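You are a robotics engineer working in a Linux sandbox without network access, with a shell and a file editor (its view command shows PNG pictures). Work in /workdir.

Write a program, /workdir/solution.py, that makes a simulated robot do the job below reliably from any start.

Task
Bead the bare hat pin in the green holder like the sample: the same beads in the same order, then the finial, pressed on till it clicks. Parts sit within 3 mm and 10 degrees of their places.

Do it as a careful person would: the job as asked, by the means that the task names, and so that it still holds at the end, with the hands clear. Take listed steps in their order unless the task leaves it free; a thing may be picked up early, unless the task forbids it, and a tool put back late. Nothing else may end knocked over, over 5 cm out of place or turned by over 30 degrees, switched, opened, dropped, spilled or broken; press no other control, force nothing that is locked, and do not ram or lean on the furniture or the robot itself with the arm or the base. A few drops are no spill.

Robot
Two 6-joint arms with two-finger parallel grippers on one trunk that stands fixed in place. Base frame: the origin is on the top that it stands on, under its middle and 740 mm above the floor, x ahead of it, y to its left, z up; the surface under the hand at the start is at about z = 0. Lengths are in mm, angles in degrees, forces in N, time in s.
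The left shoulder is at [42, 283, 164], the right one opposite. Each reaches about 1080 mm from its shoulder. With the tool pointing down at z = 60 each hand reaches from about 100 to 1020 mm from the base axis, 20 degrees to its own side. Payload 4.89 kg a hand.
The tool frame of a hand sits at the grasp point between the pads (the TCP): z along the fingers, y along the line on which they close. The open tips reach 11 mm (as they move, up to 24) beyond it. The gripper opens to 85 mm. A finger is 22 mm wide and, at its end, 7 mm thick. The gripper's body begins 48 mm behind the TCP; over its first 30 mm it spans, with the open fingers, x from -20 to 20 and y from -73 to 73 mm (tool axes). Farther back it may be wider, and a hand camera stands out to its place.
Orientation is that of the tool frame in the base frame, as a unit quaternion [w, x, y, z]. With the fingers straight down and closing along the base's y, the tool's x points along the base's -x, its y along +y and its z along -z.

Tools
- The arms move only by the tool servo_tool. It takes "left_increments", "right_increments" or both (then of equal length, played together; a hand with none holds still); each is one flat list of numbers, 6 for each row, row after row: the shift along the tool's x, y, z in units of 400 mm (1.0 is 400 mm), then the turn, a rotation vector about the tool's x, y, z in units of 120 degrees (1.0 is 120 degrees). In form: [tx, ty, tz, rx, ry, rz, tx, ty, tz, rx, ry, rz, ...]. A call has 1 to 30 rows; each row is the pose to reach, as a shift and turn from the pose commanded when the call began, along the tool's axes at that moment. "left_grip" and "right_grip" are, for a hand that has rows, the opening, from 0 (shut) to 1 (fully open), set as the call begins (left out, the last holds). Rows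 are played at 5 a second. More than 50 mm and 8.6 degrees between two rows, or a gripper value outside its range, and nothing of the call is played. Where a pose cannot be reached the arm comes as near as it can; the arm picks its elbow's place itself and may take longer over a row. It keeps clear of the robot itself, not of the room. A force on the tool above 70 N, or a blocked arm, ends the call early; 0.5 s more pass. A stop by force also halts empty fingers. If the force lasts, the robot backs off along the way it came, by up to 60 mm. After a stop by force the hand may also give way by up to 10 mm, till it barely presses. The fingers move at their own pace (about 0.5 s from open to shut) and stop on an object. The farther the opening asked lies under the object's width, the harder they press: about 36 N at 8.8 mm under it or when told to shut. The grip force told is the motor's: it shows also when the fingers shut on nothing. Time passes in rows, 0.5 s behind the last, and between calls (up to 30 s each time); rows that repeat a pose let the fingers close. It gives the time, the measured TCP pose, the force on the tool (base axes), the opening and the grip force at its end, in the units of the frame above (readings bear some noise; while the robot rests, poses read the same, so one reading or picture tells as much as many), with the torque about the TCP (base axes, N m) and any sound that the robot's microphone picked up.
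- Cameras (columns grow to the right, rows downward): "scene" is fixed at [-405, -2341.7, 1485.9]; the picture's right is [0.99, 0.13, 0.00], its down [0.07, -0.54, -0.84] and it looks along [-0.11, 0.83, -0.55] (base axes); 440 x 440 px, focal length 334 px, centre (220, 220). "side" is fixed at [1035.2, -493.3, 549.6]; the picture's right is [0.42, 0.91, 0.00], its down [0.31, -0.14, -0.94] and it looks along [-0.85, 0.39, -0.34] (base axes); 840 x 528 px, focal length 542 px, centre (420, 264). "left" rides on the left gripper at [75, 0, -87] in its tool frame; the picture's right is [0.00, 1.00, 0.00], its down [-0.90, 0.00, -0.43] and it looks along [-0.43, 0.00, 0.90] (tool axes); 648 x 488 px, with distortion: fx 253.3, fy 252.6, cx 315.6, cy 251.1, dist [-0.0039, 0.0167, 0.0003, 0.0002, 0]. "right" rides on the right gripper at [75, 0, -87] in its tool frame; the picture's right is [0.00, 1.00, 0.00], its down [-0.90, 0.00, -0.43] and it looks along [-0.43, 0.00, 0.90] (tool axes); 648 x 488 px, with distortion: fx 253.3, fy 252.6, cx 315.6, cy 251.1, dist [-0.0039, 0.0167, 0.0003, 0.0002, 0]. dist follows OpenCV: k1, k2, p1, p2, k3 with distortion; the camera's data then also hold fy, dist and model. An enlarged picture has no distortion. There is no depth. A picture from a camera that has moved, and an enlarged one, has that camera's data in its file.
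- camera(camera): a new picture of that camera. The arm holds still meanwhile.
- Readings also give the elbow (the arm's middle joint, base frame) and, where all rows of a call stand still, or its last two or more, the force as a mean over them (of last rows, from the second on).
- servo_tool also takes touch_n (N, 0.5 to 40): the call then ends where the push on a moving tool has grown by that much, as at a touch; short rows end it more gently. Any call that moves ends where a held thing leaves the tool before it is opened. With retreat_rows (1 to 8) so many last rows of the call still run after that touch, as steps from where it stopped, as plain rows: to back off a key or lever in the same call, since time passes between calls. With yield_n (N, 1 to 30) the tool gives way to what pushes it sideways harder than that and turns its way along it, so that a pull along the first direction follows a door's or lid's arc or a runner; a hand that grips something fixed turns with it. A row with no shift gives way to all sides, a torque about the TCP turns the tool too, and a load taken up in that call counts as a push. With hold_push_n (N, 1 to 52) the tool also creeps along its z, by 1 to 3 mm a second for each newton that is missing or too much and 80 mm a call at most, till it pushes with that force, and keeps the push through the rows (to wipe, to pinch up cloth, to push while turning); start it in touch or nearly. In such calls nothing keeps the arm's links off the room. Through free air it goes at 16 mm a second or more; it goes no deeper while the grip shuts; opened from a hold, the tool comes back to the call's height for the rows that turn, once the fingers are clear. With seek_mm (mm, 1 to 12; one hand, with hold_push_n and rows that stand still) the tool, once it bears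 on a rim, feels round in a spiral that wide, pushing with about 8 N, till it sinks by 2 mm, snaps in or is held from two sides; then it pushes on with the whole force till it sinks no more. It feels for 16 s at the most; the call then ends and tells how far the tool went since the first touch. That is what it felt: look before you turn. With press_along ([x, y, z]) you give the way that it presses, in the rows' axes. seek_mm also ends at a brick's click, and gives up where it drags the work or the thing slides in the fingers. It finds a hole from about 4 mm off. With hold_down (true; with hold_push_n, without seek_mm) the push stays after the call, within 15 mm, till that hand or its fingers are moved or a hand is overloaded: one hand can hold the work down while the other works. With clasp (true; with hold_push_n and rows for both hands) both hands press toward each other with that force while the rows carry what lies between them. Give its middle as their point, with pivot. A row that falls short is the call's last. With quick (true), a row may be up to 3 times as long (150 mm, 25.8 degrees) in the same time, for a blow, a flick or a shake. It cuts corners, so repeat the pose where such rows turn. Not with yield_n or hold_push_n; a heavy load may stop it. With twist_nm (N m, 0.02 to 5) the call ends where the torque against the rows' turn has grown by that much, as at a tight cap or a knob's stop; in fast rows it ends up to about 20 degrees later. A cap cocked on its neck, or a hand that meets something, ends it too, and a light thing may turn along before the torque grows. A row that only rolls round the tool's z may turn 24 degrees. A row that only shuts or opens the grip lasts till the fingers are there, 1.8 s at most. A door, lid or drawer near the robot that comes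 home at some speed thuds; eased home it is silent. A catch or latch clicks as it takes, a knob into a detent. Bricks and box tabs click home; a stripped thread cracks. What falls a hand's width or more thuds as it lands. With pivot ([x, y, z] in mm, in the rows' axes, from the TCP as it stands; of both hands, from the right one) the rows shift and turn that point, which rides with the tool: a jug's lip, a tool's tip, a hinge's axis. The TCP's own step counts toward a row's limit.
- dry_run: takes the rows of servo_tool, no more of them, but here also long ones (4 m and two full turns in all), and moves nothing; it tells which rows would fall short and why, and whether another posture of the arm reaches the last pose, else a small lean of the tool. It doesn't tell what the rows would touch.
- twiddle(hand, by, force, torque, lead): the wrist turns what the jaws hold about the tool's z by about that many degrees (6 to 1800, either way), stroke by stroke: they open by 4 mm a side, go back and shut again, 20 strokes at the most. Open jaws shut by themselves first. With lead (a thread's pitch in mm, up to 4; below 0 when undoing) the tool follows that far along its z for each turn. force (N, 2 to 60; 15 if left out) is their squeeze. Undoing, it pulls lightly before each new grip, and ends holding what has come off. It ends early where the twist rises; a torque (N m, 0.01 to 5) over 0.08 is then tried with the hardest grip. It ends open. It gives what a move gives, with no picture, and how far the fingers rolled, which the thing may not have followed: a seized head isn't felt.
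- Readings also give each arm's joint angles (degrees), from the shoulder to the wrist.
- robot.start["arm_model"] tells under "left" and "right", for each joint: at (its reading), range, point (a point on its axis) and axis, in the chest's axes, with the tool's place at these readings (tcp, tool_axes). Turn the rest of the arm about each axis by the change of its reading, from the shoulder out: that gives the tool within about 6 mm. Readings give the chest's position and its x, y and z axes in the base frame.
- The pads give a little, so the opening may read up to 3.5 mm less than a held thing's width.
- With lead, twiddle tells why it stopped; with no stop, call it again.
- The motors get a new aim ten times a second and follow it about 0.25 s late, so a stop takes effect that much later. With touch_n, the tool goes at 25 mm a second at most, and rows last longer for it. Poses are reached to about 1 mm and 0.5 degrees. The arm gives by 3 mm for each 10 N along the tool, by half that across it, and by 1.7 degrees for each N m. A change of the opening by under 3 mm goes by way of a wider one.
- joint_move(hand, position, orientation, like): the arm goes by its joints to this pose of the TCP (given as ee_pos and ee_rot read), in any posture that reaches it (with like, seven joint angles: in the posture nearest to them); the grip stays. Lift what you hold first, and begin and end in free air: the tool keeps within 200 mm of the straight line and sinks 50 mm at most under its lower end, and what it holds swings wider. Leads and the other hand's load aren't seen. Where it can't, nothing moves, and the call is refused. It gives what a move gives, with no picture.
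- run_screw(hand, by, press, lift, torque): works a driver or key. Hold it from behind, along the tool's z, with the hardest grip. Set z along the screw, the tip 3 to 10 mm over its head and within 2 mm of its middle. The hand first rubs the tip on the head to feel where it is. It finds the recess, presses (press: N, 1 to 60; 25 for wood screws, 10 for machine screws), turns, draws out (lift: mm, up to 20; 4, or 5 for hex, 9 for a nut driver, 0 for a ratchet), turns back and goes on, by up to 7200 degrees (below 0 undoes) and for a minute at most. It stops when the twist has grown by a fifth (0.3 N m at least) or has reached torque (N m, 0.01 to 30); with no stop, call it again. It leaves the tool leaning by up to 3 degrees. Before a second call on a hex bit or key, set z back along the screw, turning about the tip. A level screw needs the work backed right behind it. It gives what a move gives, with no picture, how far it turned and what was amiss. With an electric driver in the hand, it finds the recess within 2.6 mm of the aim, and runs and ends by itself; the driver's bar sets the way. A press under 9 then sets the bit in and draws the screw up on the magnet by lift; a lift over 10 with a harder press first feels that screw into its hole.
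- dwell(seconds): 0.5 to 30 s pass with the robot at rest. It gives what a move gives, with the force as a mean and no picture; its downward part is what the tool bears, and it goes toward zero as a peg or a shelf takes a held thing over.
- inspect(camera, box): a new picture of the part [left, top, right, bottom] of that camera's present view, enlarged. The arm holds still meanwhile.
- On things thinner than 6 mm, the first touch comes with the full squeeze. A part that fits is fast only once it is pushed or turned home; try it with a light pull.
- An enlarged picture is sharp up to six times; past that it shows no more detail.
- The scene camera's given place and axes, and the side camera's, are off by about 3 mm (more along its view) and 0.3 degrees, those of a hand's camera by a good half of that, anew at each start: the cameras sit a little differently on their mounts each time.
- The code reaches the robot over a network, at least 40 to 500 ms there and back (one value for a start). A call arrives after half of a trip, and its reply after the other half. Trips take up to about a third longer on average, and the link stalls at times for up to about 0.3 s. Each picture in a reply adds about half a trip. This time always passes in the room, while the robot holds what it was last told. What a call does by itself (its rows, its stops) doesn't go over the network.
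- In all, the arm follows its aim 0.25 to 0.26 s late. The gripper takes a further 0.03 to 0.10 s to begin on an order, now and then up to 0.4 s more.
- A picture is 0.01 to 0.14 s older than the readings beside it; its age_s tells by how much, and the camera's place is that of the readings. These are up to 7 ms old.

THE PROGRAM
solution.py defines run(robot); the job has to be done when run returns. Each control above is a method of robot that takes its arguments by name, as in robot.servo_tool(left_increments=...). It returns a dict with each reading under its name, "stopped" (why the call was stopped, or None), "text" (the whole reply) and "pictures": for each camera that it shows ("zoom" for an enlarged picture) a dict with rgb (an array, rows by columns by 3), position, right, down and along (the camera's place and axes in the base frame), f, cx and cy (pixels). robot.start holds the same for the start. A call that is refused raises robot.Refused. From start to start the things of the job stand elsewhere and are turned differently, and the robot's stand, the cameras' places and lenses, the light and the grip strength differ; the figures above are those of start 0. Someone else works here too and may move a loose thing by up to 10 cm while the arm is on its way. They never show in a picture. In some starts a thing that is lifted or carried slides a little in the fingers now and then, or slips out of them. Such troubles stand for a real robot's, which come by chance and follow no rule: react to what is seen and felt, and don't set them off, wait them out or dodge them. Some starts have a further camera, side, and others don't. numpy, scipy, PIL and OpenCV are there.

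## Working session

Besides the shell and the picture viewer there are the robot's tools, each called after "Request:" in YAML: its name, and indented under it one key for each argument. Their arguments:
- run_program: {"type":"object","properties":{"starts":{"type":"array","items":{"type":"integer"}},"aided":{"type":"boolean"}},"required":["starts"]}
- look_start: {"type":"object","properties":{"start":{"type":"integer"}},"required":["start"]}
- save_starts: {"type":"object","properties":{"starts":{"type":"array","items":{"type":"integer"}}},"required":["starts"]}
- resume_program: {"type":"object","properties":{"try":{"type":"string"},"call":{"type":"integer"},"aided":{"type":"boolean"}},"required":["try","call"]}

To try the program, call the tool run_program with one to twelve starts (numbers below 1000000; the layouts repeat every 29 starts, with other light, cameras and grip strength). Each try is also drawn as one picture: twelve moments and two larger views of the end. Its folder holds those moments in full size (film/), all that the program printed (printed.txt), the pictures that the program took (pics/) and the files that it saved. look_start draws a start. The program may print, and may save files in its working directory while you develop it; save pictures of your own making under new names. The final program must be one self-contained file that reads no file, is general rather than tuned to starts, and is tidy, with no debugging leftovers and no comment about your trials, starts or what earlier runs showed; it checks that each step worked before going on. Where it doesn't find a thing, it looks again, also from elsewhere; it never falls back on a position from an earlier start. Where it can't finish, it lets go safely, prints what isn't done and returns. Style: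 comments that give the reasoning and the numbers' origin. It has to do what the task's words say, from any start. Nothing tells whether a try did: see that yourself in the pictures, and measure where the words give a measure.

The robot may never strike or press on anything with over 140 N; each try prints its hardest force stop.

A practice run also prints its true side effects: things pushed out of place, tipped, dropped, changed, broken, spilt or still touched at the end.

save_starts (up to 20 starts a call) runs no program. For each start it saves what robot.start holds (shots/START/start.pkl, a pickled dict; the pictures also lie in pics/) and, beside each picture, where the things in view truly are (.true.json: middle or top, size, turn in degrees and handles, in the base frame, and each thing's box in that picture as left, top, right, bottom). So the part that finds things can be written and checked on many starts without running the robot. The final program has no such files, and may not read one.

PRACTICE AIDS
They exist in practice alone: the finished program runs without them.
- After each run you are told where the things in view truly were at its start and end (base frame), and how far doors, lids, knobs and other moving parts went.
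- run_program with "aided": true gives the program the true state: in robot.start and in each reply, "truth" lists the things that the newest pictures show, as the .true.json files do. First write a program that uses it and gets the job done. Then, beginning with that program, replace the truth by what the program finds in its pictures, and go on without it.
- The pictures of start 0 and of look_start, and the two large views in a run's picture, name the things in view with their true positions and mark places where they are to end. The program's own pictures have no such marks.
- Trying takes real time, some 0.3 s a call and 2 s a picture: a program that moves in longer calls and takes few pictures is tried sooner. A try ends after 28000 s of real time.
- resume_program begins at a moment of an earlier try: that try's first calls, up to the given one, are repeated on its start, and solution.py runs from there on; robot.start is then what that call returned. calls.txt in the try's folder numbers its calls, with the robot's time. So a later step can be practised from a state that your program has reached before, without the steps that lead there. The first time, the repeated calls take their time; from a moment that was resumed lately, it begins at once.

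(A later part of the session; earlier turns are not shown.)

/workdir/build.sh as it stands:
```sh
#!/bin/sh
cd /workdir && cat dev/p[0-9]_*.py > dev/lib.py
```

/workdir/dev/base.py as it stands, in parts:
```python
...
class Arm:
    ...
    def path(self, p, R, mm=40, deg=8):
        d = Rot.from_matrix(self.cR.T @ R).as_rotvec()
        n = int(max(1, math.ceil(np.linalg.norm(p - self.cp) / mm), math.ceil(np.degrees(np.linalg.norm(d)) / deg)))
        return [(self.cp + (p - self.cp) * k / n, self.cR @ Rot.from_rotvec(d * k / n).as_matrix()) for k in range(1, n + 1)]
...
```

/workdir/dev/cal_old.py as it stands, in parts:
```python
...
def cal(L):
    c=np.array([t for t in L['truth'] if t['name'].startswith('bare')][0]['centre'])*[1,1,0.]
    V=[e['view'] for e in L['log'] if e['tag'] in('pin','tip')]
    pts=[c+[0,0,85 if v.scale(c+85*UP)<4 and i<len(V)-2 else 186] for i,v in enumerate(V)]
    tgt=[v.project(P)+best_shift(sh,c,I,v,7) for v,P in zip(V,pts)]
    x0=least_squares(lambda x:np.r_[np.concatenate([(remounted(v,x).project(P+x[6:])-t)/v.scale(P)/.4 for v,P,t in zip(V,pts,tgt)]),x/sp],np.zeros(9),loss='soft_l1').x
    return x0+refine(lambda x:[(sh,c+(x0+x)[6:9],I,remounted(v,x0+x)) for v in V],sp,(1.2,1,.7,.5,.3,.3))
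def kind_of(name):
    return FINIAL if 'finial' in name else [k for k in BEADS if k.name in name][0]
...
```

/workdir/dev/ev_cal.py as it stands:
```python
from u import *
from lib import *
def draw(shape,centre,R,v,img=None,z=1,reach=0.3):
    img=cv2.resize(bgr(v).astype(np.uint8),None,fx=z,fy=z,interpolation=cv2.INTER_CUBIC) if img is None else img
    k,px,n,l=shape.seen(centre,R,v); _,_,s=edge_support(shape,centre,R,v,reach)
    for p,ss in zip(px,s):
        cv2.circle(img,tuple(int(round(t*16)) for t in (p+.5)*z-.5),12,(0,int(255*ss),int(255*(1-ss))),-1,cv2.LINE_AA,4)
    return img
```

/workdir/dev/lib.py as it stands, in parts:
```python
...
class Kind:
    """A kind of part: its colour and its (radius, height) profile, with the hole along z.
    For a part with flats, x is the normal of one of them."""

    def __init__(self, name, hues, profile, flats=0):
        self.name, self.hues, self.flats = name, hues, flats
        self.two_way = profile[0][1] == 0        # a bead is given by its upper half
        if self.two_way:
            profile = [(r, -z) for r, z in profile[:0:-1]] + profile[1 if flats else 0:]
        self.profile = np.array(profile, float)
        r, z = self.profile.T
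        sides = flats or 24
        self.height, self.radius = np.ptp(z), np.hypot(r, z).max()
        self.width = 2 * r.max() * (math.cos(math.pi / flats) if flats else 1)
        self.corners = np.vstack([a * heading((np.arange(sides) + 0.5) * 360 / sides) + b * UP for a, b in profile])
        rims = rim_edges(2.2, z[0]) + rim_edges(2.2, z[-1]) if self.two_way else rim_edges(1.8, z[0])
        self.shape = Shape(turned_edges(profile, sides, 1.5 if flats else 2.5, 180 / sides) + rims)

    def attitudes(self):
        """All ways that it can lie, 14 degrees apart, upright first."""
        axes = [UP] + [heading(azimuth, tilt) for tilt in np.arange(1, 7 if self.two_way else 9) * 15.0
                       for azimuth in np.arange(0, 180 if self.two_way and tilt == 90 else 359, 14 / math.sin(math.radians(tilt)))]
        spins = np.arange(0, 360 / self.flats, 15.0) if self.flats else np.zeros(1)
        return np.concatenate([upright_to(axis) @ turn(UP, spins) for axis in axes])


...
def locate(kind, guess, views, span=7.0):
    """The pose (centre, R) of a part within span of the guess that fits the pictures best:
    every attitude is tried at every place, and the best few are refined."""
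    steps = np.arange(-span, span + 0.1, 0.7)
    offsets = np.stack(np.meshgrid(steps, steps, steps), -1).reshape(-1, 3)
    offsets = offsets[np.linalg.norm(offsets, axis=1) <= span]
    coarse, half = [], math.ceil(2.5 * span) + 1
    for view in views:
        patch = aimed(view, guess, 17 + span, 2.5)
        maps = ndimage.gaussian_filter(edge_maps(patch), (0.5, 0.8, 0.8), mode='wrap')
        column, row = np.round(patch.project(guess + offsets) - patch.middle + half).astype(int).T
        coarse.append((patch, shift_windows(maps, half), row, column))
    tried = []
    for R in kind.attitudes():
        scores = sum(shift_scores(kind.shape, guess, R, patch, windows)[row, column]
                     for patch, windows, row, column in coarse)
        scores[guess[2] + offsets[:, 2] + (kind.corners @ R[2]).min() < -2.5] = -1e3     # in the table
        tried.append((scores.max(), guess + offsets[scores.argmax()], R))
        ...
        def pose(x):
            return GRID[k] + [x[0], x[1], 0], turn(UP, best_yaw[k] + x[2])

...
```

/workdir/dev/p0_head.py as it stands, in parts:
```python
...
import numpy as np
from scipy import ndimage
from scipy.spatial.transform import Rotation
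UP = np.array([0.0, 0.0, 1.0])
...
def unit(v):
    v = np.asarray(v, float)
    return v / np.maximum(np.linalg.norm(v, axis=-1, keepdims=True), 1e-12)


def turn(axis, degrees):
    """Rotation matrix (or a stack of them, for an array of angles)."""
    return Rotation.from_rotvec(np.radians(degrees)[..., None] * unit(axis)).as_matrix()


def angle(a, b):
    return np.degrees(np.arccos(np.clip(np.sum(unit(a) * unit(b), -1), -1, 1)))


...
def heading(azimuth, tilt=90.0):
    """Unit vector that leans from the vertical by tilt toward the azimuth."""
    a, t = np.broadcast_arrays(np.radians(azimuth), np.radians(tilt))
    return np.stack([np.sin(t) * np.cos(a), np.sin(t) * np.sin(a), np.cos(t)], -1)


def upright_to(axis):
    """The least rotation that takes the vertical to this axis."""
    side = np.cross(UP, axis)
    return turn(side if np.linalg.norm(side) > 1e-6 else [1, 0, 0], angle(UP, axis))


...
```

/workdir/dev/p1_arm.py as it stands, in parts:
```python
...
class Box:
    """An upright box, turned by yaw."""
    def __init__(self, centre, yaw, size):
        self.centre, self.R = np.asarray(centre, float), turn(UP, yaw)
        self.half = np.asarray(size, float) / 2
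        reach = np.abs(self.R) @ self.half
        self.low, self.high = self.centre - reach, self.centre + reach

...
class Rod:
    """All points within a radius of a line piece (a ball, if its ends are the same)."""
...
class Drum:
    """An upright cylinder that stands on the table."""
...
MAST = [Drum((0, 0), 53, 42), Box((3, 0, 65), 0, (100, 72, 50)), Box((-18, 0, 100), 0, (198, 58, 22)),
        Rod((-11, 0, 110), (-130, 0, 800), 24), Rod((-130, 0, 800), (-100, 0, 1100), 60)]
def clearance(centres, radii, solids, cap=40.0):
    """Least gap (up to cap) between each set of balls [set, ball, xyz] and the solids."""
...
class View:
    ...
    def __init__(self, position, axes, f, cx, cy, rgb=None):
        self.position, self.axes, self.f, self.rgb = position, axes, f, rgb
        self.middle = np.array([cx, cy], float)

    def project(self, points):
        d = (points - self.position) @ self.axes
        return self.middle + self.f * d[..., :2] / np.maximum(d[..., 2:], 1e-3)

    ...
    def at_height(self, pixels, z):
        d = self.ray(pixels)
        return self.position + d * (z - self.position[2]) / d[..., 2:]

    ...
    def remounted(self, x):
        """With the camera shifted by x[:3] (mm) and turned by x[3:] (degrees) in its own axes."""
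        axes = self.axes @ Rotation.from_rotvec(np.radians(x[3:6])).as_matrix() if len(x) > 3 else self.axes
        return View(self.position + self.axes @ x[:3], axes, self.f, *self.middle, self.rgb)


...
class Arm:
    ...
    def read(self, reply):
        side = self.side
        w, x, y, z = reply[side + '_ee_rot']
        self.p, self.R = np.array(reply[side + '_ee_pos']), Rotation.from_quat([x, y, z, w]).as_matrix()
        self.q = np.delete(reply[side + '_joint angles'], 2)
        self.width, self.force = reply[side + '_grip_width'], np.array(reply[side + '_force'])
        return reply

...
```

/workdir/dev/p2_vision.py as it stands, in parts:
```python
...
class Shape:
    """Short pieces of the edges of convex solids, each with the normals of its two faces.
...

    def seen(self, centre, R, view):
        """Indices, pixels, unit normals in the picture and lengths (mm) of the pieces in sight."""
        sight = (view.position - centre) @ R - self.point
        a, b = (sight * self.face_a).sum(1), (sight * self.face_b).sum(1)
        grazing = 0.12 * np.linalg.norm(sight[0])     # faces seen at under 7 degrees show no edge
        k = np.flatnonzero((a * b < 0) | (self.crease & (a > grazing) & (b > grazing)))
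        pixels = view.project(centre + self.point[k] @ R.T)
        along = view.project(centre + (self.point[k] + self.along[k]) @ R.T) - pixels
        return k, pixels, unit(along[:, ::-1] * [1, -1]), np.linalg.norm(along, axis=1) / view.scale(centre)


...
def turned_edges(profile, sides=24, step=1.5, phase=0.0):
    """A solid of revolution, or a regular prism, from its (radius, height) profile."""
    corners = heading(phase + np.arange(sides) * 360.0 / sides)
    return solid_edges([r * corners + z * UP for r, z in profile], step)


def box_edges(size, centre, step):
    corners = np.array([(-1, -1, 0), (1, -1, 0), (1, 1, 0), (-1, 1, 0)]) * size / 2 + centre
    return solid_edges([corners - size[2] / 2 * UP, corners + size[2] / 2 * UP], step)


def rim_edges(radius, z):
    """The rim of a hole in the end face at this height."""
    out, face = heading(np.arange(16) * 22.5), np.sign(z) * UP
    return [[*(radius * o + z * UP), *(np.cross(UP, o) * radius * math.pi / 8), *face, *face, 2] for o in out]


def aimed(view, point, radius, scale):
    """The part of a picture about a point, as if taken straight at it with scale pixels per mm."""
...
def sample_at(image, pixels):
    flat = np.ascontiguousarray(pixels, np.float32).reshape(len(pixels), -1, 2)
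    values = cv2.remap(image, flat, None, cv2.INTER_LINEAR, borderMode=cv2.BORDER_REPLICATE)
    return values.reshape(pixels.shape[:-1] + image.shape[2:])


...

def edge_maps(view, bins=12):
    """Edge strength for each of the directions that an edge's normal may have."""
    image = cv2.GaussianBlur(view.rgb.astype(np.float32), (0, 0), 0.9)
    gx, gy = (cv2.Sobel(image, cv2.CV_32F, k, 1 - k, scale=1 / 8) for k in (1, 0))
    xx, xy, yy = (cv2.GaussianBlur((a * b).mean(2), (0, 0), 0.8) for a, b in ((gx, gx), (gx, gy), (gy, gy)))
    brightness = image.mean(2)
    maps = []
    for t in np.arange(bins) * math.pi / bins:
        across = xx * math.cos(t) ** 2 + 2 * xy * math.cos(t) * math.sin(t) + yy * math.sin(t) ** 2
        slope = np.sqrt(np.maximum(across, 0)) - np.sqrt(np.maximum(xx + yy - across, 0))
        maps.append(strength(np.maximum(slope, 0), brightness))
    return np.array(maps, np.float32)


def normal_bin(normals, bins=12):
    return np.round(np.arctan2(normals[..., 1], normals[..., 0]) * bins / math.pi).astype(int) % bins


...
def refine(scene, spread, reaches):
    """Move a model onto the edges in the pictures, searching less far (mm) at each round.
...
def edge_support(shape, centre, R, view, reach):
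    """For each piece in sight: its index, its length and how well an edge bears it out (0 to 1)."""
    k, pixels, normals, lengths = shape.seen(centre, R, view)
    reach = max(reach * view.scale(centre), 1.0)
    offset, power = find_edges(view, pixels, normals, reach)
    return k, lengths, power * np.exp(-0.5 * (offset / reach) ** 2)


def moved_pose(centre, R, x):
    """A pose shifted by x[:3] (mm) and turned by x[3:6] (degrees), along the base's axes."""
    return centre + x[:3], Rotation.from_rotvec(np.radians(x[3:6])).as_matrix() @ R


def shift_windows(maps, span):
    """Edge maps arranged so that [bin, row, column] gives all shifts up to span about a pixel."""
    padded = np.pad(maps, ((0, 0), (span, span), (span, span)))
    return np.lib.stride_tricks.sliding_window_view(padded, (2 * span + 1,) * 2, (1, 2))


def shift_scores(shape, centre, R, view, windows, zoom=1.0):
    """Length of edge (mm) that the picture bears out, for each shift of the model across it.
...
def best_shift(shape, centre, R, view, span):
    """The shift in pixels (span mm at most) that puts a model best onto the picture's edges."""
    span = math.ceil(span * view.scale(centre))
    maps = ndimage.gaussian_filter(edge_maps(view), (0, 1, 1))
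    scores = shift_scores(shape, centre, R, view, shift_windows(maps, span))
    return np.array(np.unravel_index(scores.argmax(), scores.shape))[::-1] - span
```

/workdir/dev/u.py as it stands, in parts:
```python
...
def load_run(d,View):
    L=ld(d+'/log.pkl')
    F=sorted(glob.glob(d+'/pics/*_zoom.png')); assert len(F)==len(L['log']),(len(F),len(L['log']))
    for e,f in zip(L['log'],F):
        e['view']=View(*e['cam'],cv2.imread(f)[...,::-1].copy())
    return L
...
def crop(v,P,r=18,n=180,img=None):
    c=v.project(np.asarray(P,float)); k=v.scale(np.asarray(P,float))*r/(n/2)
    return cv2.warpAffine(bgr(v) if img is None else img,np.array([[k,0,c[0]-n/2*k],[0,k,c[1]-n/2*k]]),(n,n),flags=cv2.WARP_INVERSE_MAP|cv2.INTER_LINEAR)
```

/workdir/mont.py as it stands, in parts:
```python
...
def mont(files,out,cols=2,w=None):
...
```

```bash
cd /workdir && cat > dev/p3_parts.py <<'E'


# ---------------------------------------------------------------------------------------------
# The parts, and their poses in pictures
# ---------------------------------------------------------------------------------------------

def tinted(rgb, hues, saturations, values=(0.08, 1)):
    """1 where a pixel's hue (degrees), saturation and value lie within these ranges, else 0."""
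    flat = np.asarray(rgb, np.float32).reshape(1, -1, 3) / 255
    h, s, v = np.moveaxis(cv2.cvtColor(flat, cv2.COLOR_RGB2HSV).reshape(np.shape(rgb)), -1, 0)
    return (((h - hues[0]) % 360 <= hues[1] - hues[0]) & (s >= saturations[0]) & (s <= saturations[1])
            & (v >= values[0]) & (v <= values[1])).astype(np.float32)


class Kind:
    """A kind of part: its colour and its (radius, height) profile, with the hole along z.
    On a part with flats, x is the normal of one of them."""

    def __init__(self, name, colour, profile, flats=0):
        self.name, self.colour, self.flats = name, colour, flats
        self.bead = profile[0][1] == 0           # a bead's ends are alike: only its upper half is given
        if self.bead:
            profile = [(r, -z) for r, z in profile[:0:-1]] + profile[1 if flats else 0:]
        self.profile = np.array(profile, float)
        r, z = self.profile.T
        sides = flats or 24
        self.height, self.radius = np.ptp(z), np.hypot(r, z).max()
        self.width = 2 * r.max() * (math.cos(math.pi / flats) if flats else 1)
        self.waist = 0.0 if self.bead else z[r.argmax()]
        self.corners = np.vstack([a * heading((np.arange(sides) + 0.5) * 360 / sides) + b * UP for a, b in profile])
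        self.planes = np.unique(ConvexHull(self.corners).equations.round(3), axis=0)
        rims = rim_edges(2.2, z[0]) + rim_edges(2.2, z[-1]) if self.bead else rim_edges(1.8, z[0])
        self.shape = Shape(turned_edges(profile, sides, 1.5 if flats else 2.5, 180 / sides) + rims)

    def attitudes(self, step):
        """The ways that it can lie, about step degrees apart, upright first."""
        axes = [UP] + [heading(azimuth, tilt) for tilt in np.arange(step, 91 if self.bead else 121, step)
                       for azimuth in np.arange(0, 359, step / math.sin(math.radians(tilt)))]
        spins = np.arange(0, 360 / self.flats, min(step, 180 / self.flats)) if self.flats else np.zeros(1)
        return np.concatenate([upright_to(axis) @ turn(UP, spins) for axis in axes])


# Profiles were fitted to close pictures of the parts. The colour ranges leave about 8 degrees of
# hue for a camera's cast; the bench's wood has the hue of gold and orange, but is paler. The
# finial is a mirror and takes on the colour of whatever it stands on.
ANY_HUE = (0, 360)
WHEEL = [(9.0, 0), (9.0, 3.55), (7.3, 5)]
BARREL = [(8.45, 0), (8.2, 3.5), (7.35, 7), (5.85, 10)]
ROUND = [(10.05, 0), (9.7, 2.8), (8.65, 5.3), (6.85, 7.4), (4.85, 9)]
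CUBE = [(11.3, 0), (11.3, 6.9), (10.0, 8)]
FACETED = [(11.0, 0), (11.0, 4), (6.75, 7)]
BEADS = [Kind('gold wheel bead', ((22, 56), (0.66, 1)), WHEEL, 12),
         Kind('teal barrel bead', ((160, 195), (0.52, 1)), BARREL),
         Kind('white round bead', (ANY_HUE, (0, 0.3), (0.3, 1)), ROUND),
         Kind('pink cube bead', ((308, 348), (0.35, 0.9)), CUBE, 4),
         Kind('purple faceted bead', ((250, 292), (0.45, 1)), FACETED, 6),
         Kind('red round bead', ((349, 368), (0.68, 1)), ROUND),
         Kind('orange barrel bead', ((15, 42), (0.68, 1), (0.45, 1)), BARREL),
         Kind('blue cube bead', ((208, 236), (0.55, 1)), CUBE, 4)]
FINIAL = Kind('finial', (ANY_HUE, (0, 0.72), (0, 1)),
              [(6, -13), (8.3, -10.2), (8.5, -5), (8.0, 0), (5.9, 5), (3.35, 9.5), (1.1, 13)])


class Part:
    """A part at a pose. Till it has been measured from close by, it counts as a ball."""

    def __init__(self, kind, centre, R, measured=False):
        self.kind, self.centre, self.R, self.measured = kind, centre, R, measured
        self.low, self.high = centre - kind.radius - 1, centre + kind.radius + 1

    def distance(self, points):
        ball = np.linalg.norm(points - self.centre, axis=-1) - self.kind.radius
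        if not self.measured:
            return ball - 1
        planes = self.kind.planes
        return np.maximum(ball, ((points - self.centre) @ self.R @ planes[:, :3].T + planes[:, 3]).max(-1))

    def edge_shares(self, view, reach):
        """How much of its edges the picture bears out (0 to 1), how much of its hole's rim (0 if
        that is hidden or seen edge on), and the length of edge (mm) that speaks for the pose."""
        k, lengths, support = edge_support(self.kind.shape, self.centre, self.R, view, reach)
        rim = self.kind.shape.rim[k]
        return (lengths @ support / lengths.sum(), support[rim].mean() if lengths[rim].sum() > 10 else 0.0,
                (lengths * (1 + rim)) @ (support - 0.25))

    def colour_share(self, view):
        """How much of its middle has the colour of its kind."""
        across = upright_to(unit(view.position - self.centre))
        spots = np.vstack([r * heading(np.arange(0, 360, 20)) for r in (2.0, 3.5, 5.0)]) @ across.T
        return tinted(sample_at(view.rgb, view.project(self.centre + spots)), *self.kind.colour).mean()


def try_poses(kind, guess, attitudes, views, span, scale):
    """Each attitude at its best place within span of the guess, as (score, part), best first.
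    The pictures are searched at scale pixels per mm."""
    steps = np.arange(-span, span + 0.1, 1.7 / scale)
    offsets = np.stack(np.meshgrid(steps, steps, steps), -1).reshape(-1, 3)
    offsets = offsets[np.linalg.norm(offsets, axis=1) <= span]
    coarse, half = [], math.ceil(scale * span) + 1
    for view in views:
        patch = aimed(view, guess, kind.radius + span + 3, scale)
        maps = ndimage.gaussian_filter(edge_maps(patch), (0.5, 0.8, 0.8), mode='wrap')
        column, row = np.round(patch.project(guess + offsets) - patch.middle + half).astype(int).T
        coarse.append((patch, shift_windows(maps, half), row, column))
    tried = []
    for R in attitudes:
        scores = sum(shift_scores(kind.shape, guess, R, patch, windows)[row, column]
                     for patch, windows, row, column in coarse) / len(views)
        scores[guess[2] + offsets[:, 2] + (kind.corners @ R[2]).min() < -2.5] = -99     # sunk in the table
        tried.append((scores.max(), Part(kind, guess + offsets[scores.argmax()], R)))
    return sorted(tried, key=lambda t: -t[0])


def locate(kind, guess, views, span=8.0):
    """The part within span of the guess that fits close pictures from several sides best, with
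    its shares of edges, rim and colour. The best upright pose and the best others are refined."""
    tried = [part for _, part in try_poses(kind, guess, kind.attitudes(15.0), views, span, 2.5)]
    starts = [next(part for part in tried if part.R[2, 2] > 0.999)]
    for part in tried:
        if len(starts) < 5 and all(angle(part.R[:, 2], other.R[:, 2]) > 20 for other in starts):
            starts.append(part)
    patches, fits = [aimed(view, guess, kind.radius + span + 4, 6.0) for view in views], []
    for start in starts:
        def seen_by(x):     # from one posture to the next, the camera's told place is good to 0.3 mm
            return [patch.remounted(np.r_[shift, 0]) for patch, shift in zip(patches, x[6:].reshape(-1, 2))]

        x = refine(lambda x: [(kind.shape, *moved_pose(start.centre, start.R, x), patch) for patch in seen_by(x)],
                   [2, 2, 2, 10, 10, 10] + [0.3, 0.3] * len(views), (1.3, 1.0, 0.7, 0.5, 0.35))
        part = Part(kind, *moved_pose(start.centre, start.R, x), measured=True)
        edges, rims, lengths = np.transpose([part.edge_shares(patch, 0.3) for patch in seen_by(x)])
        fits.append((lengths.sum(), part, edges.mean(), rims.max()))
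    _, part, edges, rim = max(fits, key=lambda fit: fit[0])
    return part, edges, rim, np.mean([part.colour_share(patch) for patch in patches])
E
sed -i 's/^from scipy import ndimage$/from scipy import ndimage\nfrom scipy.optimize import least_squares\nfrom scipy.spatial import ConvexHull/' dev/p0_head.py
cat > dev/p4_room.py <<'E'


# ---------------------------------------------------------------------------------------------
# The bench: what stands on it, and finding that in pictures from above
# ---------------------------------------------------------------------------------------------

PITCH = 2.0     # of the grid that covers the part of the bench that is searched
GRID = np.stack(np.meshgrid(np.arange(-80, 700, PITCH), np.arange(-500, 460, PITCH), [0.0], indexing='ij'), -1)[:, :, 0]

# Size and colour of the holder's green plate, a grey bead board and the sample's wooden foot.
PLATE = ((90, 60, 8), ((110, 200), (0.15, 0.7)))
BOARD = ((170, 120, 10), (ANY_HUE, (0, 0.25), (0.25, 1)))
FOOT = ((110, 60, 40), ((28, 52), (0.25, 0.72), (0.4, 1)))
# Heights on a pin in its stand, measured in pictures: the stopper's top, on which the beads
# rest, the tip, and the lower end of a finial that has snapped on.
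STOPPER, TIP, FINIAL_SEAT = 89.5, 187.0, 179.0


def fit_slab(slab, views):
    """A box on the table, moved and turned onto its edges in the pictures."""
    shape = Shape(box_edges(2 * slab.half, np.zeros(3), 4.0))
    near = [view for view in views if view.inside(view.project(slab.centre), -30)]
    x = refine(lambda x: [(shape, slab.centre + [x[0], x[1], 0], turn(UP, slab.yaw + x[2]), view) for view in near],
               (4, 4, 3), (6, 4, 3, 2)) if near else np.zeros(3)
    return Box(slab.centre + [x[0], x[1], 0], slab.yaw + x[2], 2 * slab.half)


def find_slabs(views, size, colour):
    """The boxes of this size and colour that stand on the table, the surest first. Laid on the
    plane of their tops, all pictures agree about their rims."""
    edges, inside, seen = 0, 0, 0.2
    for view in views:
        pixels = view.project(GRID + size[2] * UP)
        flat = sample_at(cv2.GaussianBlur(view.rgb, (0, 0), 1), pixels)
        here = view.inside(pixels, 4).astype(np.float32)
        edges, inside, seen = edges + edge_maps(flat) ** 2 * here, inside + tinted(flat, *colour) * here, seen + here
    edges, inside = ndimage.gaussian_filter(edges / seen, (0.5, 1, 1), mode='wrap'), inside / seen
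    reach = math.ceil(math.hypot(*size[:2]) / 2 / PITCH) + 1
    about = PITCH * np.stack(np.mgrid[-reach:reach + 1, -reach:reach + 1], -1)
    yaws, scores = np.arange(0.0, 180, 4), []
    for yaw in yaws:
        axes = turn(UP, yaw)[:2, :2]
        beyond = np.abs(about @ axes) - np.divide(size[:2], 2)
        layers = [(edges[normal_bin(axes[::-1, k])], (np.abs(beyond[..., k]) <= PITCH / 2) & (beyond[..., 1 - k] < 0))
                  for k in (0, 1)] + [(inside, beyond.max(-1) < 0)]
        ends, sides, filled = (np.maximum(cv2.filter2D(layer, -1, (mask / mask.sum()).astype(np.float32)), 0)
                               for layer, mask in layers)
        scores.append(np.sqrt(ends * sides) * filled)
    best, best_yaw, found = np.max(scores, 0), yaws[np.argmax(scores, 0)], []
    while best.max() > 0.18:        # a real one scores 0.3 to 0.75, wood grain and stains up to 0.12
        k = np.unravel_index(best.argmax(), best.shape)
        found.append(fit_slab(Box(GRID[k] + size[2] / 2 * UP, best_yaw[k], size), views))
        best[found[-1].distance(GRID) < size[1] / 2 - 10] = 0
    return found


class Room:
    """What is known of the bench."""

    def __init__(self):
        self.plate = self.foot = self.tip = None
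        self.boards, self.parts, self.stack = [], [], []

    def pin(self, z):
        return np.r_[self.tip[:2], z]

    def top(self):
        return STOPPER + sum(kind.height for kind in self.stack)

    def threaded(self):
        tops = STOPPER + np.cumsum([kind.height for kind in self.stack])
        return [Rod(self.pin(z - kind.height / 2), self.pin(z - kind.height / 2), kind.radius) for kind, z in zip(self.stack, tops)]

    def tall(self):
        """The things that can hide a part."""
        foot, solids = self.foot, list(MAST)
        if self.tip is not None:
            solids += [Drum(self.tip, 10, 81), Drum(self.tip, 7, STOPPER), Drum(self.tip, 1.5, self.tip[2])] + self.threaded()
        if foot is not None:    # its card, 80 wide and 230 high, stands 26 mm behind its pin
            solids += [foot, Drum(foot.centre, 12, 206), Box(foot.centre + foot.R @ [0, 26, 95], foot.yaw, (82, 6, 232))]
        return solids

    def low(self):
        """The plate with its two bolts, and the boards with their five pegs."""
        solids = [self.plate] + [Drum(self.plate.centre + self.plate.R @ [x, 0, 0], 7.5, 15) for x in (-32, 32)]
        for board in self.boards:   # which way round a board lies is not looked into, so take both
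            pegs = [(x, y, 0) for x in (-56, -28, 0, 28, 56) for y in (-30, 30)]
            solids += [board] + [Drum(board.centre + board.R @ peg, 2, 17) for peg in pegs]
        return solids

    def ground(self, point):
        """The height of what a part at this place rests on."""
        return max([0.0] + [slab.high[2] for slab in [self.plate] + self.boards
                            if slab.distance(np.r_[point[:2], 1]) < 0])

    def in_sight(self, eyes, point, more=()):
        """Whether each eye has a free line of sight to all of a part at the point."""
        ways = np.reshape(eyes, (-1, 3)) - point
        steps = np.minimum(np.arange(14, 400, 6.0), np.linalg.norm(ways, axis=1, keepdims=True))
        return clearance(point + steps[..., None] * unit(ways)[:, None], 0, self.tall() + list(more), 12) > 10


def blobs(view):
    """Where edges of all directions gather within a part's size: not along grain or a rim."""
    maps = ndimage.gaussian_filter(edge_maps(view.rgb), (0.5, 6, 6), mode='wrap')
    return np.exp(np.log(maps + 0.01).mean(0))


def spot(kind, views, room):
    """Likely places of such parts in pictures from afar, as (score, part), best first."""
    guesses = []
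    for view in views:
        if view.blobs is None:
            view.blobs = blobs(view)
        chance = view.blobs * cv2.GaussianBlur(tinted(view.rgb, *kind.colour), (0, 0), 4) ** 2
        for row, column in np.argwhere((chance == ndimage.maximum_filter(chance, 13)) & (chance > 0.015)):
            # Nearest along the ray comes a part on a board, then one on the table.
            point = view.at_height((column, row), 19.0)
            point = point if room.ground(point) else view.at_height((column, row), 9.0)
            guesses.append((chance[row, column], point, view))
    found, tried = [], []
    for _, point, view in sorted(guesses, key=lambda guess: -guess[0]):
        if (not (GRID[0, 0, :2] < point[:2]).all() or not (point[:2] < GRID[-1, -1, :2]).all() or len(tried) >= 60
                or any(np.linalg.norm(point - other) < 7 for other in tried)
                or any(part.kind is not kind and np.linalg.norm(point - part.centre) < 12 for part in room.parts)
                or clearance(point[None, None], 0, room.tall())[0] < 5 or not room.in_sight(view.position, point)[0]):
            continue
        tried.append(point)
        near = [v for v in views if v is view or (v.inside(v.project(point), 12) and room.in_sight(v.position, point)[0])]
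        score, part = try_poses(kind, point, kind.attitudes(45.0), near[:4], 8.0, 1.5)[0]
        found.append((score * np.mean([part.colour_share(v) for v in near]), part))
    found.sort(key=lambda f: -f[0])
    return [f for k, f in enumerate(found) if all(np.linalg.norm(f[1].centre - g[1].centre) > 12 for g in found[:k])]
E
python3 - <<'E'
s=open('dev/p2_vision.py').read()
s=s.replace('''def edge_maps(view, bins=12):''','def edge_maps(rgb, bins=12):').replace("cv2.GaussianBlur(view.rgb.astype(np.float32), (0, 0), 0.9)","cv2.GaussianBlur(rgb.astype(np.float32), (0, 0), 0.9)").replace('edge_maps(view)','edge_maps(view.rgb)')
open('dev/p2_vision.py','w').write(s)
s=open('dev/p3_parts.py').read().replace('edge_maps(patch)','edge_maps(patch.rgb)'); open('dev/p3_parts.py','w').write(s)
s=open('dev/p1_arm.py').read()
s=s.replace("self.centre, self.R = np.asarray(centre, float), turn(UP, yaw)","self.centre, self.yaw, self.R = np.asarray(centre, float), yaw, turn(UP, yaw)")
s=s.replace("        self.middle = np.array([cx, cy], float)\n","        self.middle, self.blobs = np.array([cx, cy], float), None\n")
open('dev/p1_arm.py','w').write(s)
E
./build.sh
cat > /tmp/e.py <<'E'
import sys; sys.path.insert(0,'/workdir/dev')
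from cal_old import *
import time,lib
CAL=ld('dev/cal.pkl')
def room_of(L):
    room=Room(); T=L['truth']; g=lambda n:[t for t in T if t['name'].startswith(n)]
    c=np.array(g('bare')[0]['centre'])*[1,1,0]; room.plate=Box(c+4*UP,90.,PLATE[0]); room.tip=c+187*UP
    t=g('sample')[0]; room.foot=Box(np.array(t['centre'])*[1,1,0]+20*UP,t['yaw'],FOOT[0])
    room.boards=[Box(np.array(t['centre'])*[1,1,0]+5*UP,t['yaw'],BOARD[0]) for t in g('bead board')]
    return room
for d in sorted(glob.glob('runs/00[78]_start*'))[int(sys.argv[1])::2]:
    L=load_run(d,View); V=[e['view'].remounted(CAL[d][:6]) for e in L['log'] if e['tag']=='survey']
    room=room_of(L); out=d[5:]; t0=time.time()
    for K in [BEADS[i] for i in (1,3,4,5,7,6,0,2)]+[FINIAL]:
        F=spot(K,V,room); T=[np.array(t['centre']) for t in L['truth'] if K.name in t['name']]
        ok=[min(np.linalg.norm(p.centre-c) for c in T) for s,p in F]
        out+=f" | {K.name[:3]} "+' '.join(f"{s:.0f}"+(f"({o:.0f})" if o<10 else 'x') for (s,p),o in list(zip(F,ok))[:len(T)+1])
        if sum(o<10 for o in ok[:len(T)])<len(T): out+=' MISS '+str([(i,round(F[i][0])) for i,o in enumerate(ok) if o<10])
        room.parts+=[p for (s,p),o in zip(F,ok) if o<10]
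    print(out,round(time.time()-t0),flush=True)
E
(python3 /tmp/e.py 0 > /tmp/o0 2>&1 & python3 /tmp/e.py 1 > /tmp/o1 2>&1; wait); cat /tmp/o0 /tmp/o1
```

```text
007_start10 | tea 37(3) | pin 69(1) | pur 61(1) | red 54(1) | blu 58(1) | ora 46(3) 8x | gol 36(2) 9(10) 8x | whi 58(1) 20x | fin 30x 29x MISS [(10, 13)] 23
007_start8 | tea 19(3) | pin 96(1) | pur 56(1) | red 41(1) | blu 84(2) | ora 40(1) 9x | gol 66(3) 52(2) 43x | whi 59(1) 28x | fin 43(1) 41x 27
008_start12 | tea 70(2) | pin 56(1) | pur 66(2) | red 48(2) | blu 92(1) | ora 52(2) | gol 50(4) 43(5) 5x | whi 60(2) 28x | fin 31x 28x MISS [(4, 21)] 28
008_start17 | tea 70(2) | pin 98(1) | pur 66(3) | red 49(3) | blu 89(1) | ora 49(1) 24x | gol 58(2) 43(2) 12x | whi 61(2) 26x | fin 37x 31x MISS [(9, 18)] 30
008_start21 | tea 70(1) | pin 83(2) | pur 58(2) | red 42(2) | blu 81(3) | ora 53(2) | gol 58(2) 57(3) 23x | whi 58(3) 29x | fin 26x 22(1) MISS [(1, 22)] 30
008_start24 | tea 74(2) | pin 96(3) | pur 58(2) | red 50(2) | blu 94(3) | ora 57(3) 16x | gol 65(3) 54(4) 26x | whi 56(3) 27x | fin 33x 29x MISS [(5, 21)] 28
008_start4 | tea 55(0) | pin 94(3) | pur 66(1) | red 41(1) | blu 79(1) | ora 51(2) 20x | gol 53(3) 51(1) 15x | whi 60(0) 28x | fin 30x 27x MISS [(8, 18)] 26
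008_start7 | tea 69(2) | pin 57(2) | pur 76(2) | red 53(2) | blu 92(1) | ora 56(1) 16x | gol 64(2) 34x 29(3) MISS [(0, 64), (2, 29)] | whi 63(2) 28x | fin 34x 32x MISS [(21, 14)] 27
007_start2 | tea 69(2) | pin 55(2) | pur 66(2) | red 49(4) | blu 78(2) | ora 47(0) 12x | gol 51(3) 49(3) 21x | whi 59(1) 23x | fin 38x 28x MISS [(22, 9)] 29
008_start0 | tea 55(2) | pin 75(1) | pur 64(1) | red 46(1) | blu 86(2) | ora 56(1) 5x | gol 56(2) 47(1) 19x | whi 56(1) 30x | fin 27x 26x MISS [(9, 17)] 22
008_start15 | tea 72(3) | pin 73(1) | pur  MISS [] | red 47(2) | blu 40(3) | ora 58(3) 9x | gol 61(4) 54(4) 45x | whi 63(3) 29x | fin 34x 33x MISS [] 26
008_start18 | tea 54(5) | pin 100(1) | pur 64(2) | red 51(2) | blu 84(1) | ora 61(1) 14x | gol 58(1) 52(3) 17x | whi 58(2) 33x | fin 40x 36x MISS [(3, 23)] 30
008_start22 | tea 42(2) | pin 61(2) | pur 72(1) | red 49(2) | blu 72(1) | ora 56(2) 6x | gol 73(2) 51(1) 16x | whi 61(2) 32x | fin 29x 26x MISS [(6, 22)] 29
008_start28 | tea 69(2) | pin 60(2) | pur 61(2) | red 36(2) | blu 88(3) | ora 50(2) 20x | gol 48(3) 42(2) 17x | whi 60(3) 27x | fin 34x 30x MISS [(10, 18)] 28
008_start6 | tea 68(5) | pin 55(2) | pur 62(3) | red 52(1) | blu 73(2) | ora 54(1) 11x | gol 59(2) 56(2) 20x | whi 39(4) 35x | fin 40x 38x MISS [(10, 20)] 28
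```

```bash
cd /workdir && cat > dev/ev_room.py <<'E'
from cal_old import *
import time,lib
CAL=ld('/workdir/dev/cal.pkl')
def room_of(L):
    room=Room(); T=L['truth']; g=lambda n:[t for t in T if t['name'].startswith(n)]
    c=np.array(g('bare')[0]['centre'])*[1,1,0]; room.plate=Box(c+4*UP,90.,PLATE[0]); room.tip=c+187*UP
    t=g('sample')[0]; room.foot=Box(np.array(t['centre'])*[1,1,0]+20*UP,t['yaw'],FOOT[0])
    room.boards=[Box(np.array(t['centre'])*[1,1,0]+5*UP,t['yaw'],BOARD[0]) for t in g('bead board')]
    return room
E
cat > /tmp/f.py <<'E'
import sys; sys.path.insert(0,'/workdir/dev')
from ev_room import *
ims=[]
for s in (7,15,10,6,17):
    d=glob.glob(f'runs/00[78]_start{s}')[0]
    L=load_run(d,View); V=[e['view'].remounted(CAL[d][:6]) for e in L['log'] if e['tag']=='survey']
    room=room_of(L); room.parts=[Part(kind_of(t['name']),np.array(t['centre']),np.eye(3)) for t in L['truth'] if t['name'].endswith('bead')]
    for K,n in ((BEADS[0],4),(FINIAL,11)):
        F=spot(K,V,room)[:n]
        for sc,p in F:
            v=min(V,key=lambda v:np.abs(v.project(p.centre)-(324,244)).max()); im=crop(v,p.centre,26,110)
            cv2.putText(im,f"{sc:.0f} {p.centre[0]:.0f},{p.centre[1]:.0f}",(2,12),0,.4,(0,255,0)); ims.append(im)
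        ims+=[np.zeros((110,110,3),'u1')]*(n-len(F))
mont(ims,'/tmp/m.png',15)
E
python3 /tmp/f.py
```

```text
(no output)
```

View /tmp/m.png

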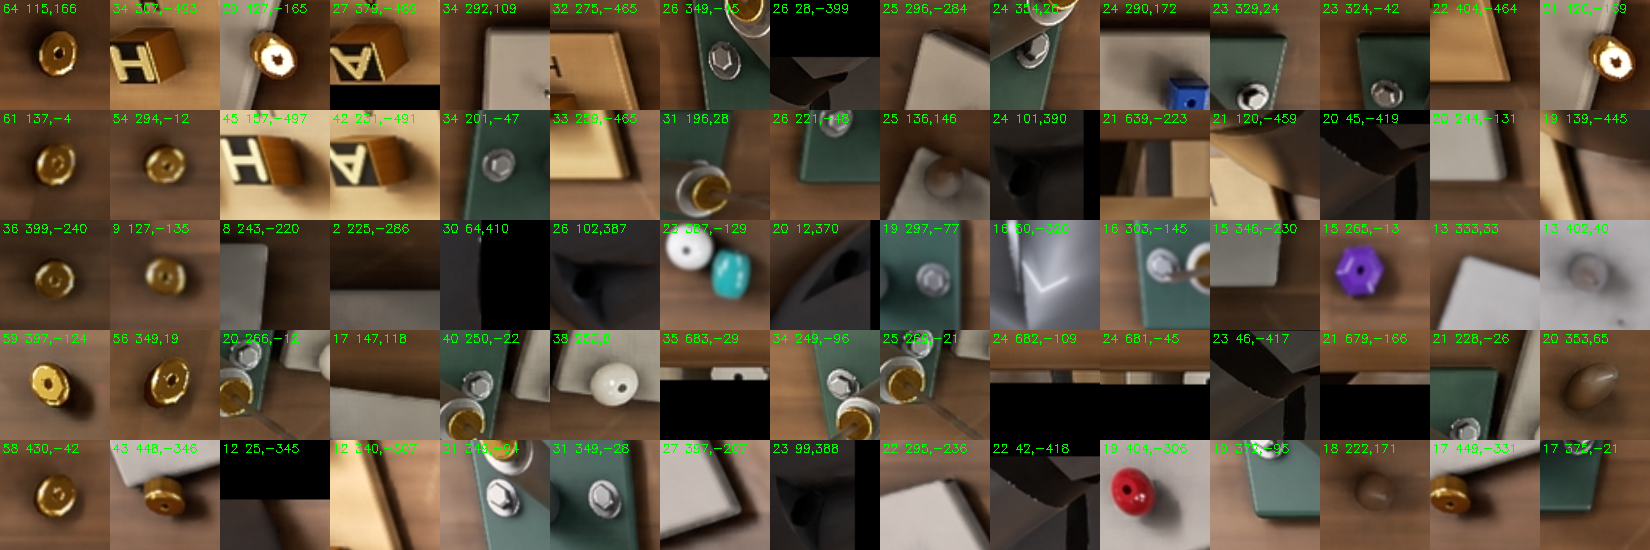

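```bash
cd /workdir && python3 - <<'E'
s=open('dev/p4_room.py').read()
a=s.index('def blobs(view)')
s=s[:a]+'''def blobs(view):
    """Where edges of all directions gather within a part's size: not along grain or a rim."""
    maps = ndimage.gaussian_filter(edge_maps(view.rgb), (0.5, 6, 6), mode='wrap')
    return np.exp(np.log(maps + 0.01).mean(0))


def ring_fit(kind, guess, views, span=8.0, scale=1.5):
    """The part near the guess whose outline is most nearly closed in pictures from afar, and how
    closed: the geometric mean of its edges, by which a board's sharp corner loses to a faint ring."""
    offsets, windows = shift_search(kind, guess, views, span, scale, lambda maps: np.log(maps + FLOOR))
    best = (-np.inf, None)
    for R in kind.attitudes(45.0):
        scores = 0
        for patch, shifts, row, column in windows:
            _, pixels, normals, lengths = kind.shape.seen(guess, R, patch, creases=False)
            scores = scores + shift_sums(shifts, pixels, normals, lengths / lengths.sum())[row, column] / len(views)
        scores[guess[2] + offsets[:, 2] + (kind.corners @ R[2]).min() < -2.5] = -99
        if scores.max() > best[0]:
            best = (scores.max(), Part(kind, guess + offsets[scores.argmax()], R))
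    return math.exp(best[0]), best[1]

FLOOR = 0.02

def spot(kind, views, room):
    """Likely places of such parts in pictures from afar, as (score, part), best first."""
    guesses = []
    for view in views:
        if view.blobs is None:
            view.blobs = blobs(view)
        chance = view.blobs * cv2.GaussianBlur(tinted(view.rgb, *kind.colour), (0, 0), 4) ** 2
        for row, column in np.argwhere((chance == ndimage.maximum_filter(chance, 13)) & (chance > 0.015)):
            # Nearest along the ray comes a part on a board, then one on the table.
            point = view.at_height((column, row), 19.0)
            point = point if room.ground(point) else view.at_height((column, row), 9.0)
            guesses.append((chance[row, column], point, view))
    taken = room.tall() + room.bolts() + room.feet + [part for part in room.parts if part.kind is not kind]
    found, tried = [], []
    for _, point, view in sorted(guesses, key=lambda guess: -guess[0]):
        if (len(tried) >= 100 or WORKPLACE.distance(point) > 0 or any(np.linalg.norm(point - other) < 7 for other in tried)
                or clearance(point[None, None], 0, taken)[0] < 2 or not room.in_sight(view.position, point)[0]):
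            continue
        tried.append(point)
        near = [v for v in views if v is view or (v.inside(v.project(point), 16) and room.in_sight(v.position, point)[0])]
        score, part = ring_fit(kind, point, near[:4])
        if clearance(part.centre[None, None], 0, taken)[0] > 3:
            found.append((score * np.mean([part.colour_share(v) for v in near]), part))
    found.sort(key=lambda f: -f[0])
    return [f for k, f in enumerate(found) if all(np.linalg.norm(f[1].centre - g[1].centre) > 12 for g in found[:k])]
'''
s=s.replace('''        solids = [self.plate] + [Drum(self.plate.centre + self.plate.R @ [x, 0, 0], 7.5, 15) for x in (-32, 32)]
''','''        solids = [self.plate] + self.bolts()
''').replace('''    def low(self):''','''    def bolts(self):
        return [Drum(self.plate.centre + self.plate.R @ [x, 0, 0], 7.5, 15) for x in (-32, 32)]

    def low(self):''').replace("self.boards, self.parts, self.stack = [], [], []","self.boards, self.parts, self.stack = [], [], []\n        self.feet = [Drum((60, y), 80, 110) for y in (-420, 420)]")
s=s.replace("self.tall() + list(more), 12)","self.tall() + self.feet + list(more), 12)")
s=s.replace("PITCH = 2.0 ","WORKPLACE = Box((290, -20, 0), 0, (720, 900, 100))\nPITCH = 2.0 ")
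open('dev/p4_room.py','w').write(s)
s=open('dev/p2_vision.py').read()
s=s.replace("def seen(self, centre, R, view):","def seen(self, centre, R, view, creases=True):").replace("(self.crease & (a > grazing)","(creases & self.crease & (a > grazing)")
a=s.index('def shift_windows')
s=s[:a]+'''def shift_search(kind, guess, views, span, scale, weigh):
    """What it takes to try a part at all places within span of a guess: the places' offsets and,
    for each view, a patch at scale pixels per mm, its weighed edge maps so arranged that
    [bin, row, column] gives all shifts about a pixel, and the shift that each place makes."""
    steps = np.arange(-span, span + 0.1, 1.7 / scale)
    offsets = np.stack(np.meshgrid(steps, steps, steps), -1).reshape(-1, 3)
    offsets = offsets[np.linalg.norm(offsets, axis=1) <= span]
    half, windows = math.ceil(scale * span) + 1, []
    for view in views:
        patch = aimed(view, guess, kind.radius + span + 3, scale)
        maps = weigh(ndimage.gaussian_filter(edge_maps(patch.rgb), (0.5, 0.8, 0.8), mode='wrap'))
        shifts = np.lib.stride_tricks.sliding_window_view(np.pad(maps, ((0, 0), (half, half), (half, half)), 'edge'),
                                                          (2 * half + 1,) * 2, (1, 2))
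        column, row = np.round(patch.project(guess + offsets) - patch.middle + half).astype(int).T
        windows.append((patch, shifts, row, column))
    return offsets, windows


def shift_sums(shifts, pixels, normals, weights):
    """The weighted sum of the edge maps under a model's pieces, for each shift of the model."""
    column, row = np.round(pixels).astype(int).T
    return np.tensordot(weights.astype(np.float32), shifts[normal_bin(normals), row, column], 1)
'''
open('dev/p2_vision.py','w').write(s)
s=open('dev/p3_parts.py').read()
a=s.index('def try_poses'); b=s.index('def locate')
s=s[:a]+'''def try_poses(kind, guess, attitudes, views, span):
    """Each attitude at its best place within span of the guess, best first. Each piece of edge
    pays 0.25 to begin with, so that a pose gains nothing by merely having more edges."""
    offsets, windows = shift_search(kind, guess, views, span, 2.5, lambda maps: maps - 0.25)
    tried = []
    for R in attitudes:
        scores = 0
        for patch, shifts, row, column in windows:
            k, pixels, normals, lengths = kind.shape.seen(guess, R, patch)
            scores = scores + shift_sums(shifts, pixels, normals, lengths * (1 + kind.shape.rim[k]))[row, column]
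        scores[guess[2] + offsets[:, 2] + (kind.corners @ R[2]).min() < -2.5] = -999     # sunk in the table
        tried.append((scores.max(), Part(kind, guess + offsets[scores.argmax()], R)))
    return [part for _, part in sorted(tried, key=lambda t: -t[0])]


'''+s[b:]
s=s.replace("tried = [part for _, part in try_poses(kind, guess, kind.attitudes(15.0), views, span, 2.5)]","tried = try_poses(kind, guess, kind.attitudes(15.0), views, span)")
open('dev/p3_parts.py','w').write(s)
s=open('/tmp/e.py').read().replace('f"{s:.0f}"','f"{100*s:.0f}"').replace('round(F[i][0])','round(100*F[i][0])')
open('/tmp/e.py','w').write(s)
E
./build.sh; export OMP_NUM_THREADS=1 OPENBLAS_NUM_THREADS=1; (python3 /tmp/e.py 0 > /tmp/o0 2>&1 & python3 /tmp/e.py 1 > /tmp/o1 2>&1; wait); cat /tmp/o0 /tmp/o1
```

```text
007_start10 | tea 61(3) | pin 60(2) | pur 82(2) | red 88(1) | blu 49(1) | ora 71(3) 15x | gol 45(2) 8(5) 5x | whi 97(2) 39x | fin 37(4) 23x 27
007_start8 | tea 12(2) | pin 91(2) | pur 75(2) | red 63(3) | blu 74(2) | ora 57(3) 21x | gol 89(2) 73(2) 18x | whi 99(1) 16x | fin 60(2) 25x 36
008_start12 | tea 89(2) | pin 45(2) | pur 79(2) | red 65(2) | blu 81(1) | ora 68(2) | gol 59(3) 55(5) 16x | whi 97(1) 18x | fin 49(5) 32x 33
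008_start17 | tea 92(2) | pin 80(1) | pur 82(3) | red 62(1) | blu 82(1) | ora 60(1) 43x | gol 72(2) 49(2) 11x | whi 99(2) 20x | fin 43(3) 31x 30
008_start21 | tea 92(2) | pin 82(3) | pur 66(1) | red 55(5) | blu 75(3) | ora 68(2) | gol 72(1) 62(5) 33x | whi 93(2) 28x | fin 60(1) 42x 35
008_start24 | tea 95(2) | pin 78(5) | pur 67(3) | red 74(2) | blu 82(3) | ora 74(3) 25x | gol 76(3) 68(3) 17x | whi 98(3) 19x | fin 44(3) 25x 35
008_start4 | tea 73(2) | pin 79(1) | pur 82(2) | red 55(0) | blu 68(2) | ora 68(2) 31x | gol 63(2) 63(2) 17x | whi 99(0) 37x | fin 46(2) 33x 28
008_start7 | tea 91(1) | pin 43(1) | pur 80(2) | red 74(1) | blu 72(1) | ora 80(1) 28x | gol 69(3) 39(2) 35x | whi 95(2) 16x | fin 41(1) 24x 32
007_start2 | tea 96(1) | pin 54(2) | pur 75(3) | red 73(4) | blu 56(2) | ora 75(0) 20x | gol 65(4) 62(2) 31x | whi 99(1) 23x | fin 30(3) 26x 35
008_start0 | tea 80(2) | pin 53(2) | pur 66(2) | red 67(1) | blu 71(2) | ora 84(1) 14x | gol 68(4) 58(1) 24x | whi 81(1) 25x | fin 41(1) 30x 27
008_start15 | tea 92(3) | pin 56(3) | pur  MISS [] | red 70(2) | blu 46(4) | ora 80(2) 18x | gol 78(3) 74(4) 29x | whi 99(3) 34x | fin 82x 74x MISS [(2, 33)] 33
008_start18 | tea 71(5) | pin 88(2) | pur 76(4) | red 79(2) | blu 81(2) | ora 81(2) 42x | gol 68(2) 56(3) 17x | whi 85(2) 35x | fin 79x 49(1) MISS [(1, 49)] 30
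008_start22 | tea 82(3) | pin 53(4) | pur 82(2) | red 73(2) | blu 68(1) | ora 74(2) 12x | gol 77(4) 65(1) 19x | whi 98(1) 35x | fin 79x 61(2) MISS [(1, 61)] 29
008_start28 | tea 92(2) | pin 58(3) | pur 77(5) | red 50(2) | blu 80(2) | ora 68(2) 34x | gol 62(3) 58(3) 19x | whi 99(3) 15x | fin 52(2) 35x 32
008_start6 | tea 90(1) | pin 48(2) | pur 74(2) | red 74(1) | blu 72(2) | ora 75(2) 20x | gol 66(3) 62(2) 17x | whi 64(3) 30x | fin 70x 57x MISS [(2, 56)] 33
```

```bash
cd /workdir && sed -i 's/(7,15,10,6,17)/(15,18,22,6,2)/; s/(FINIAL,11)/(FINIAL,6)/; s/m.png.,15/m.png'"'"',10/; s/26,110/26,150/; s/(110,110,3)/(150,150,3)/' /tmp/f.py && OMP_NUM_THREADS=1 python3 -m cProfile -s tottime /tmp/f.py | head -24
```

```text
         15809350 function calls (15791548 primitive calls) in 121.367 seconds

   Ordered by: internal time

   ncalls  tottime  percall  cumtime  percall filename:lineno(function)
     6975   17.148    0.002   17.148    0.002 {built-in method scipy.ndimage._nd_image.correlate1d}
   707493    9.696    0.000    9.696    0.000 {method 'reduce' of 'numpy.ufunc' objects}
    48840    9.427    0.000   21.349    0.000 lib.py:453(seen)
     5436    5.834    0.001   14.731    0.003 lib.py:129(clearance)
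   555089    5.633    0.000   10.575    0.000 _linalg.py:2623(norm)
   111428    5.271    0.000    5.271    0.000 lib.py:226(project)
    48840    4.763    0.000   11.598    0.000 lib.py:620(shift_sums)
     2325    4.517    0.002   12.699    0.005 lib.py:527(edge_maps)
      921    3.930    0.004   68.161    0.074 lib.py:864(ring_fit)
    48840    2.649    0.000    3.979    0.000 numeric.py:1002(tensordot)
      164    2.468    0.015    2.468    0.015 {imread}
   201620    2.027    0.000    2.027    0.000 {method 'astype' of 'numpy.ndarray' objects}
   143241    1.958    0.000    5.823    0.000 lib.py:23(unit)
    27900    1.825    0.000    1.825    0.000 lib.py:520(strength)
    43424    1.447    0.000    4.174    0.000 lib.py:118(distance)
    52862    1.363    0.000    2.676    0.000 lib.py:93(distance)
     9382    1.299    0.000    1.299    0.000 {GaussianBlur}
    32488    1.273    0.000    2.226    0.000 lib.py:28(turn)
    50714    1.257    0.000    1.746    0.000 _index_tricks_impl.py:344(__getitem__)
```

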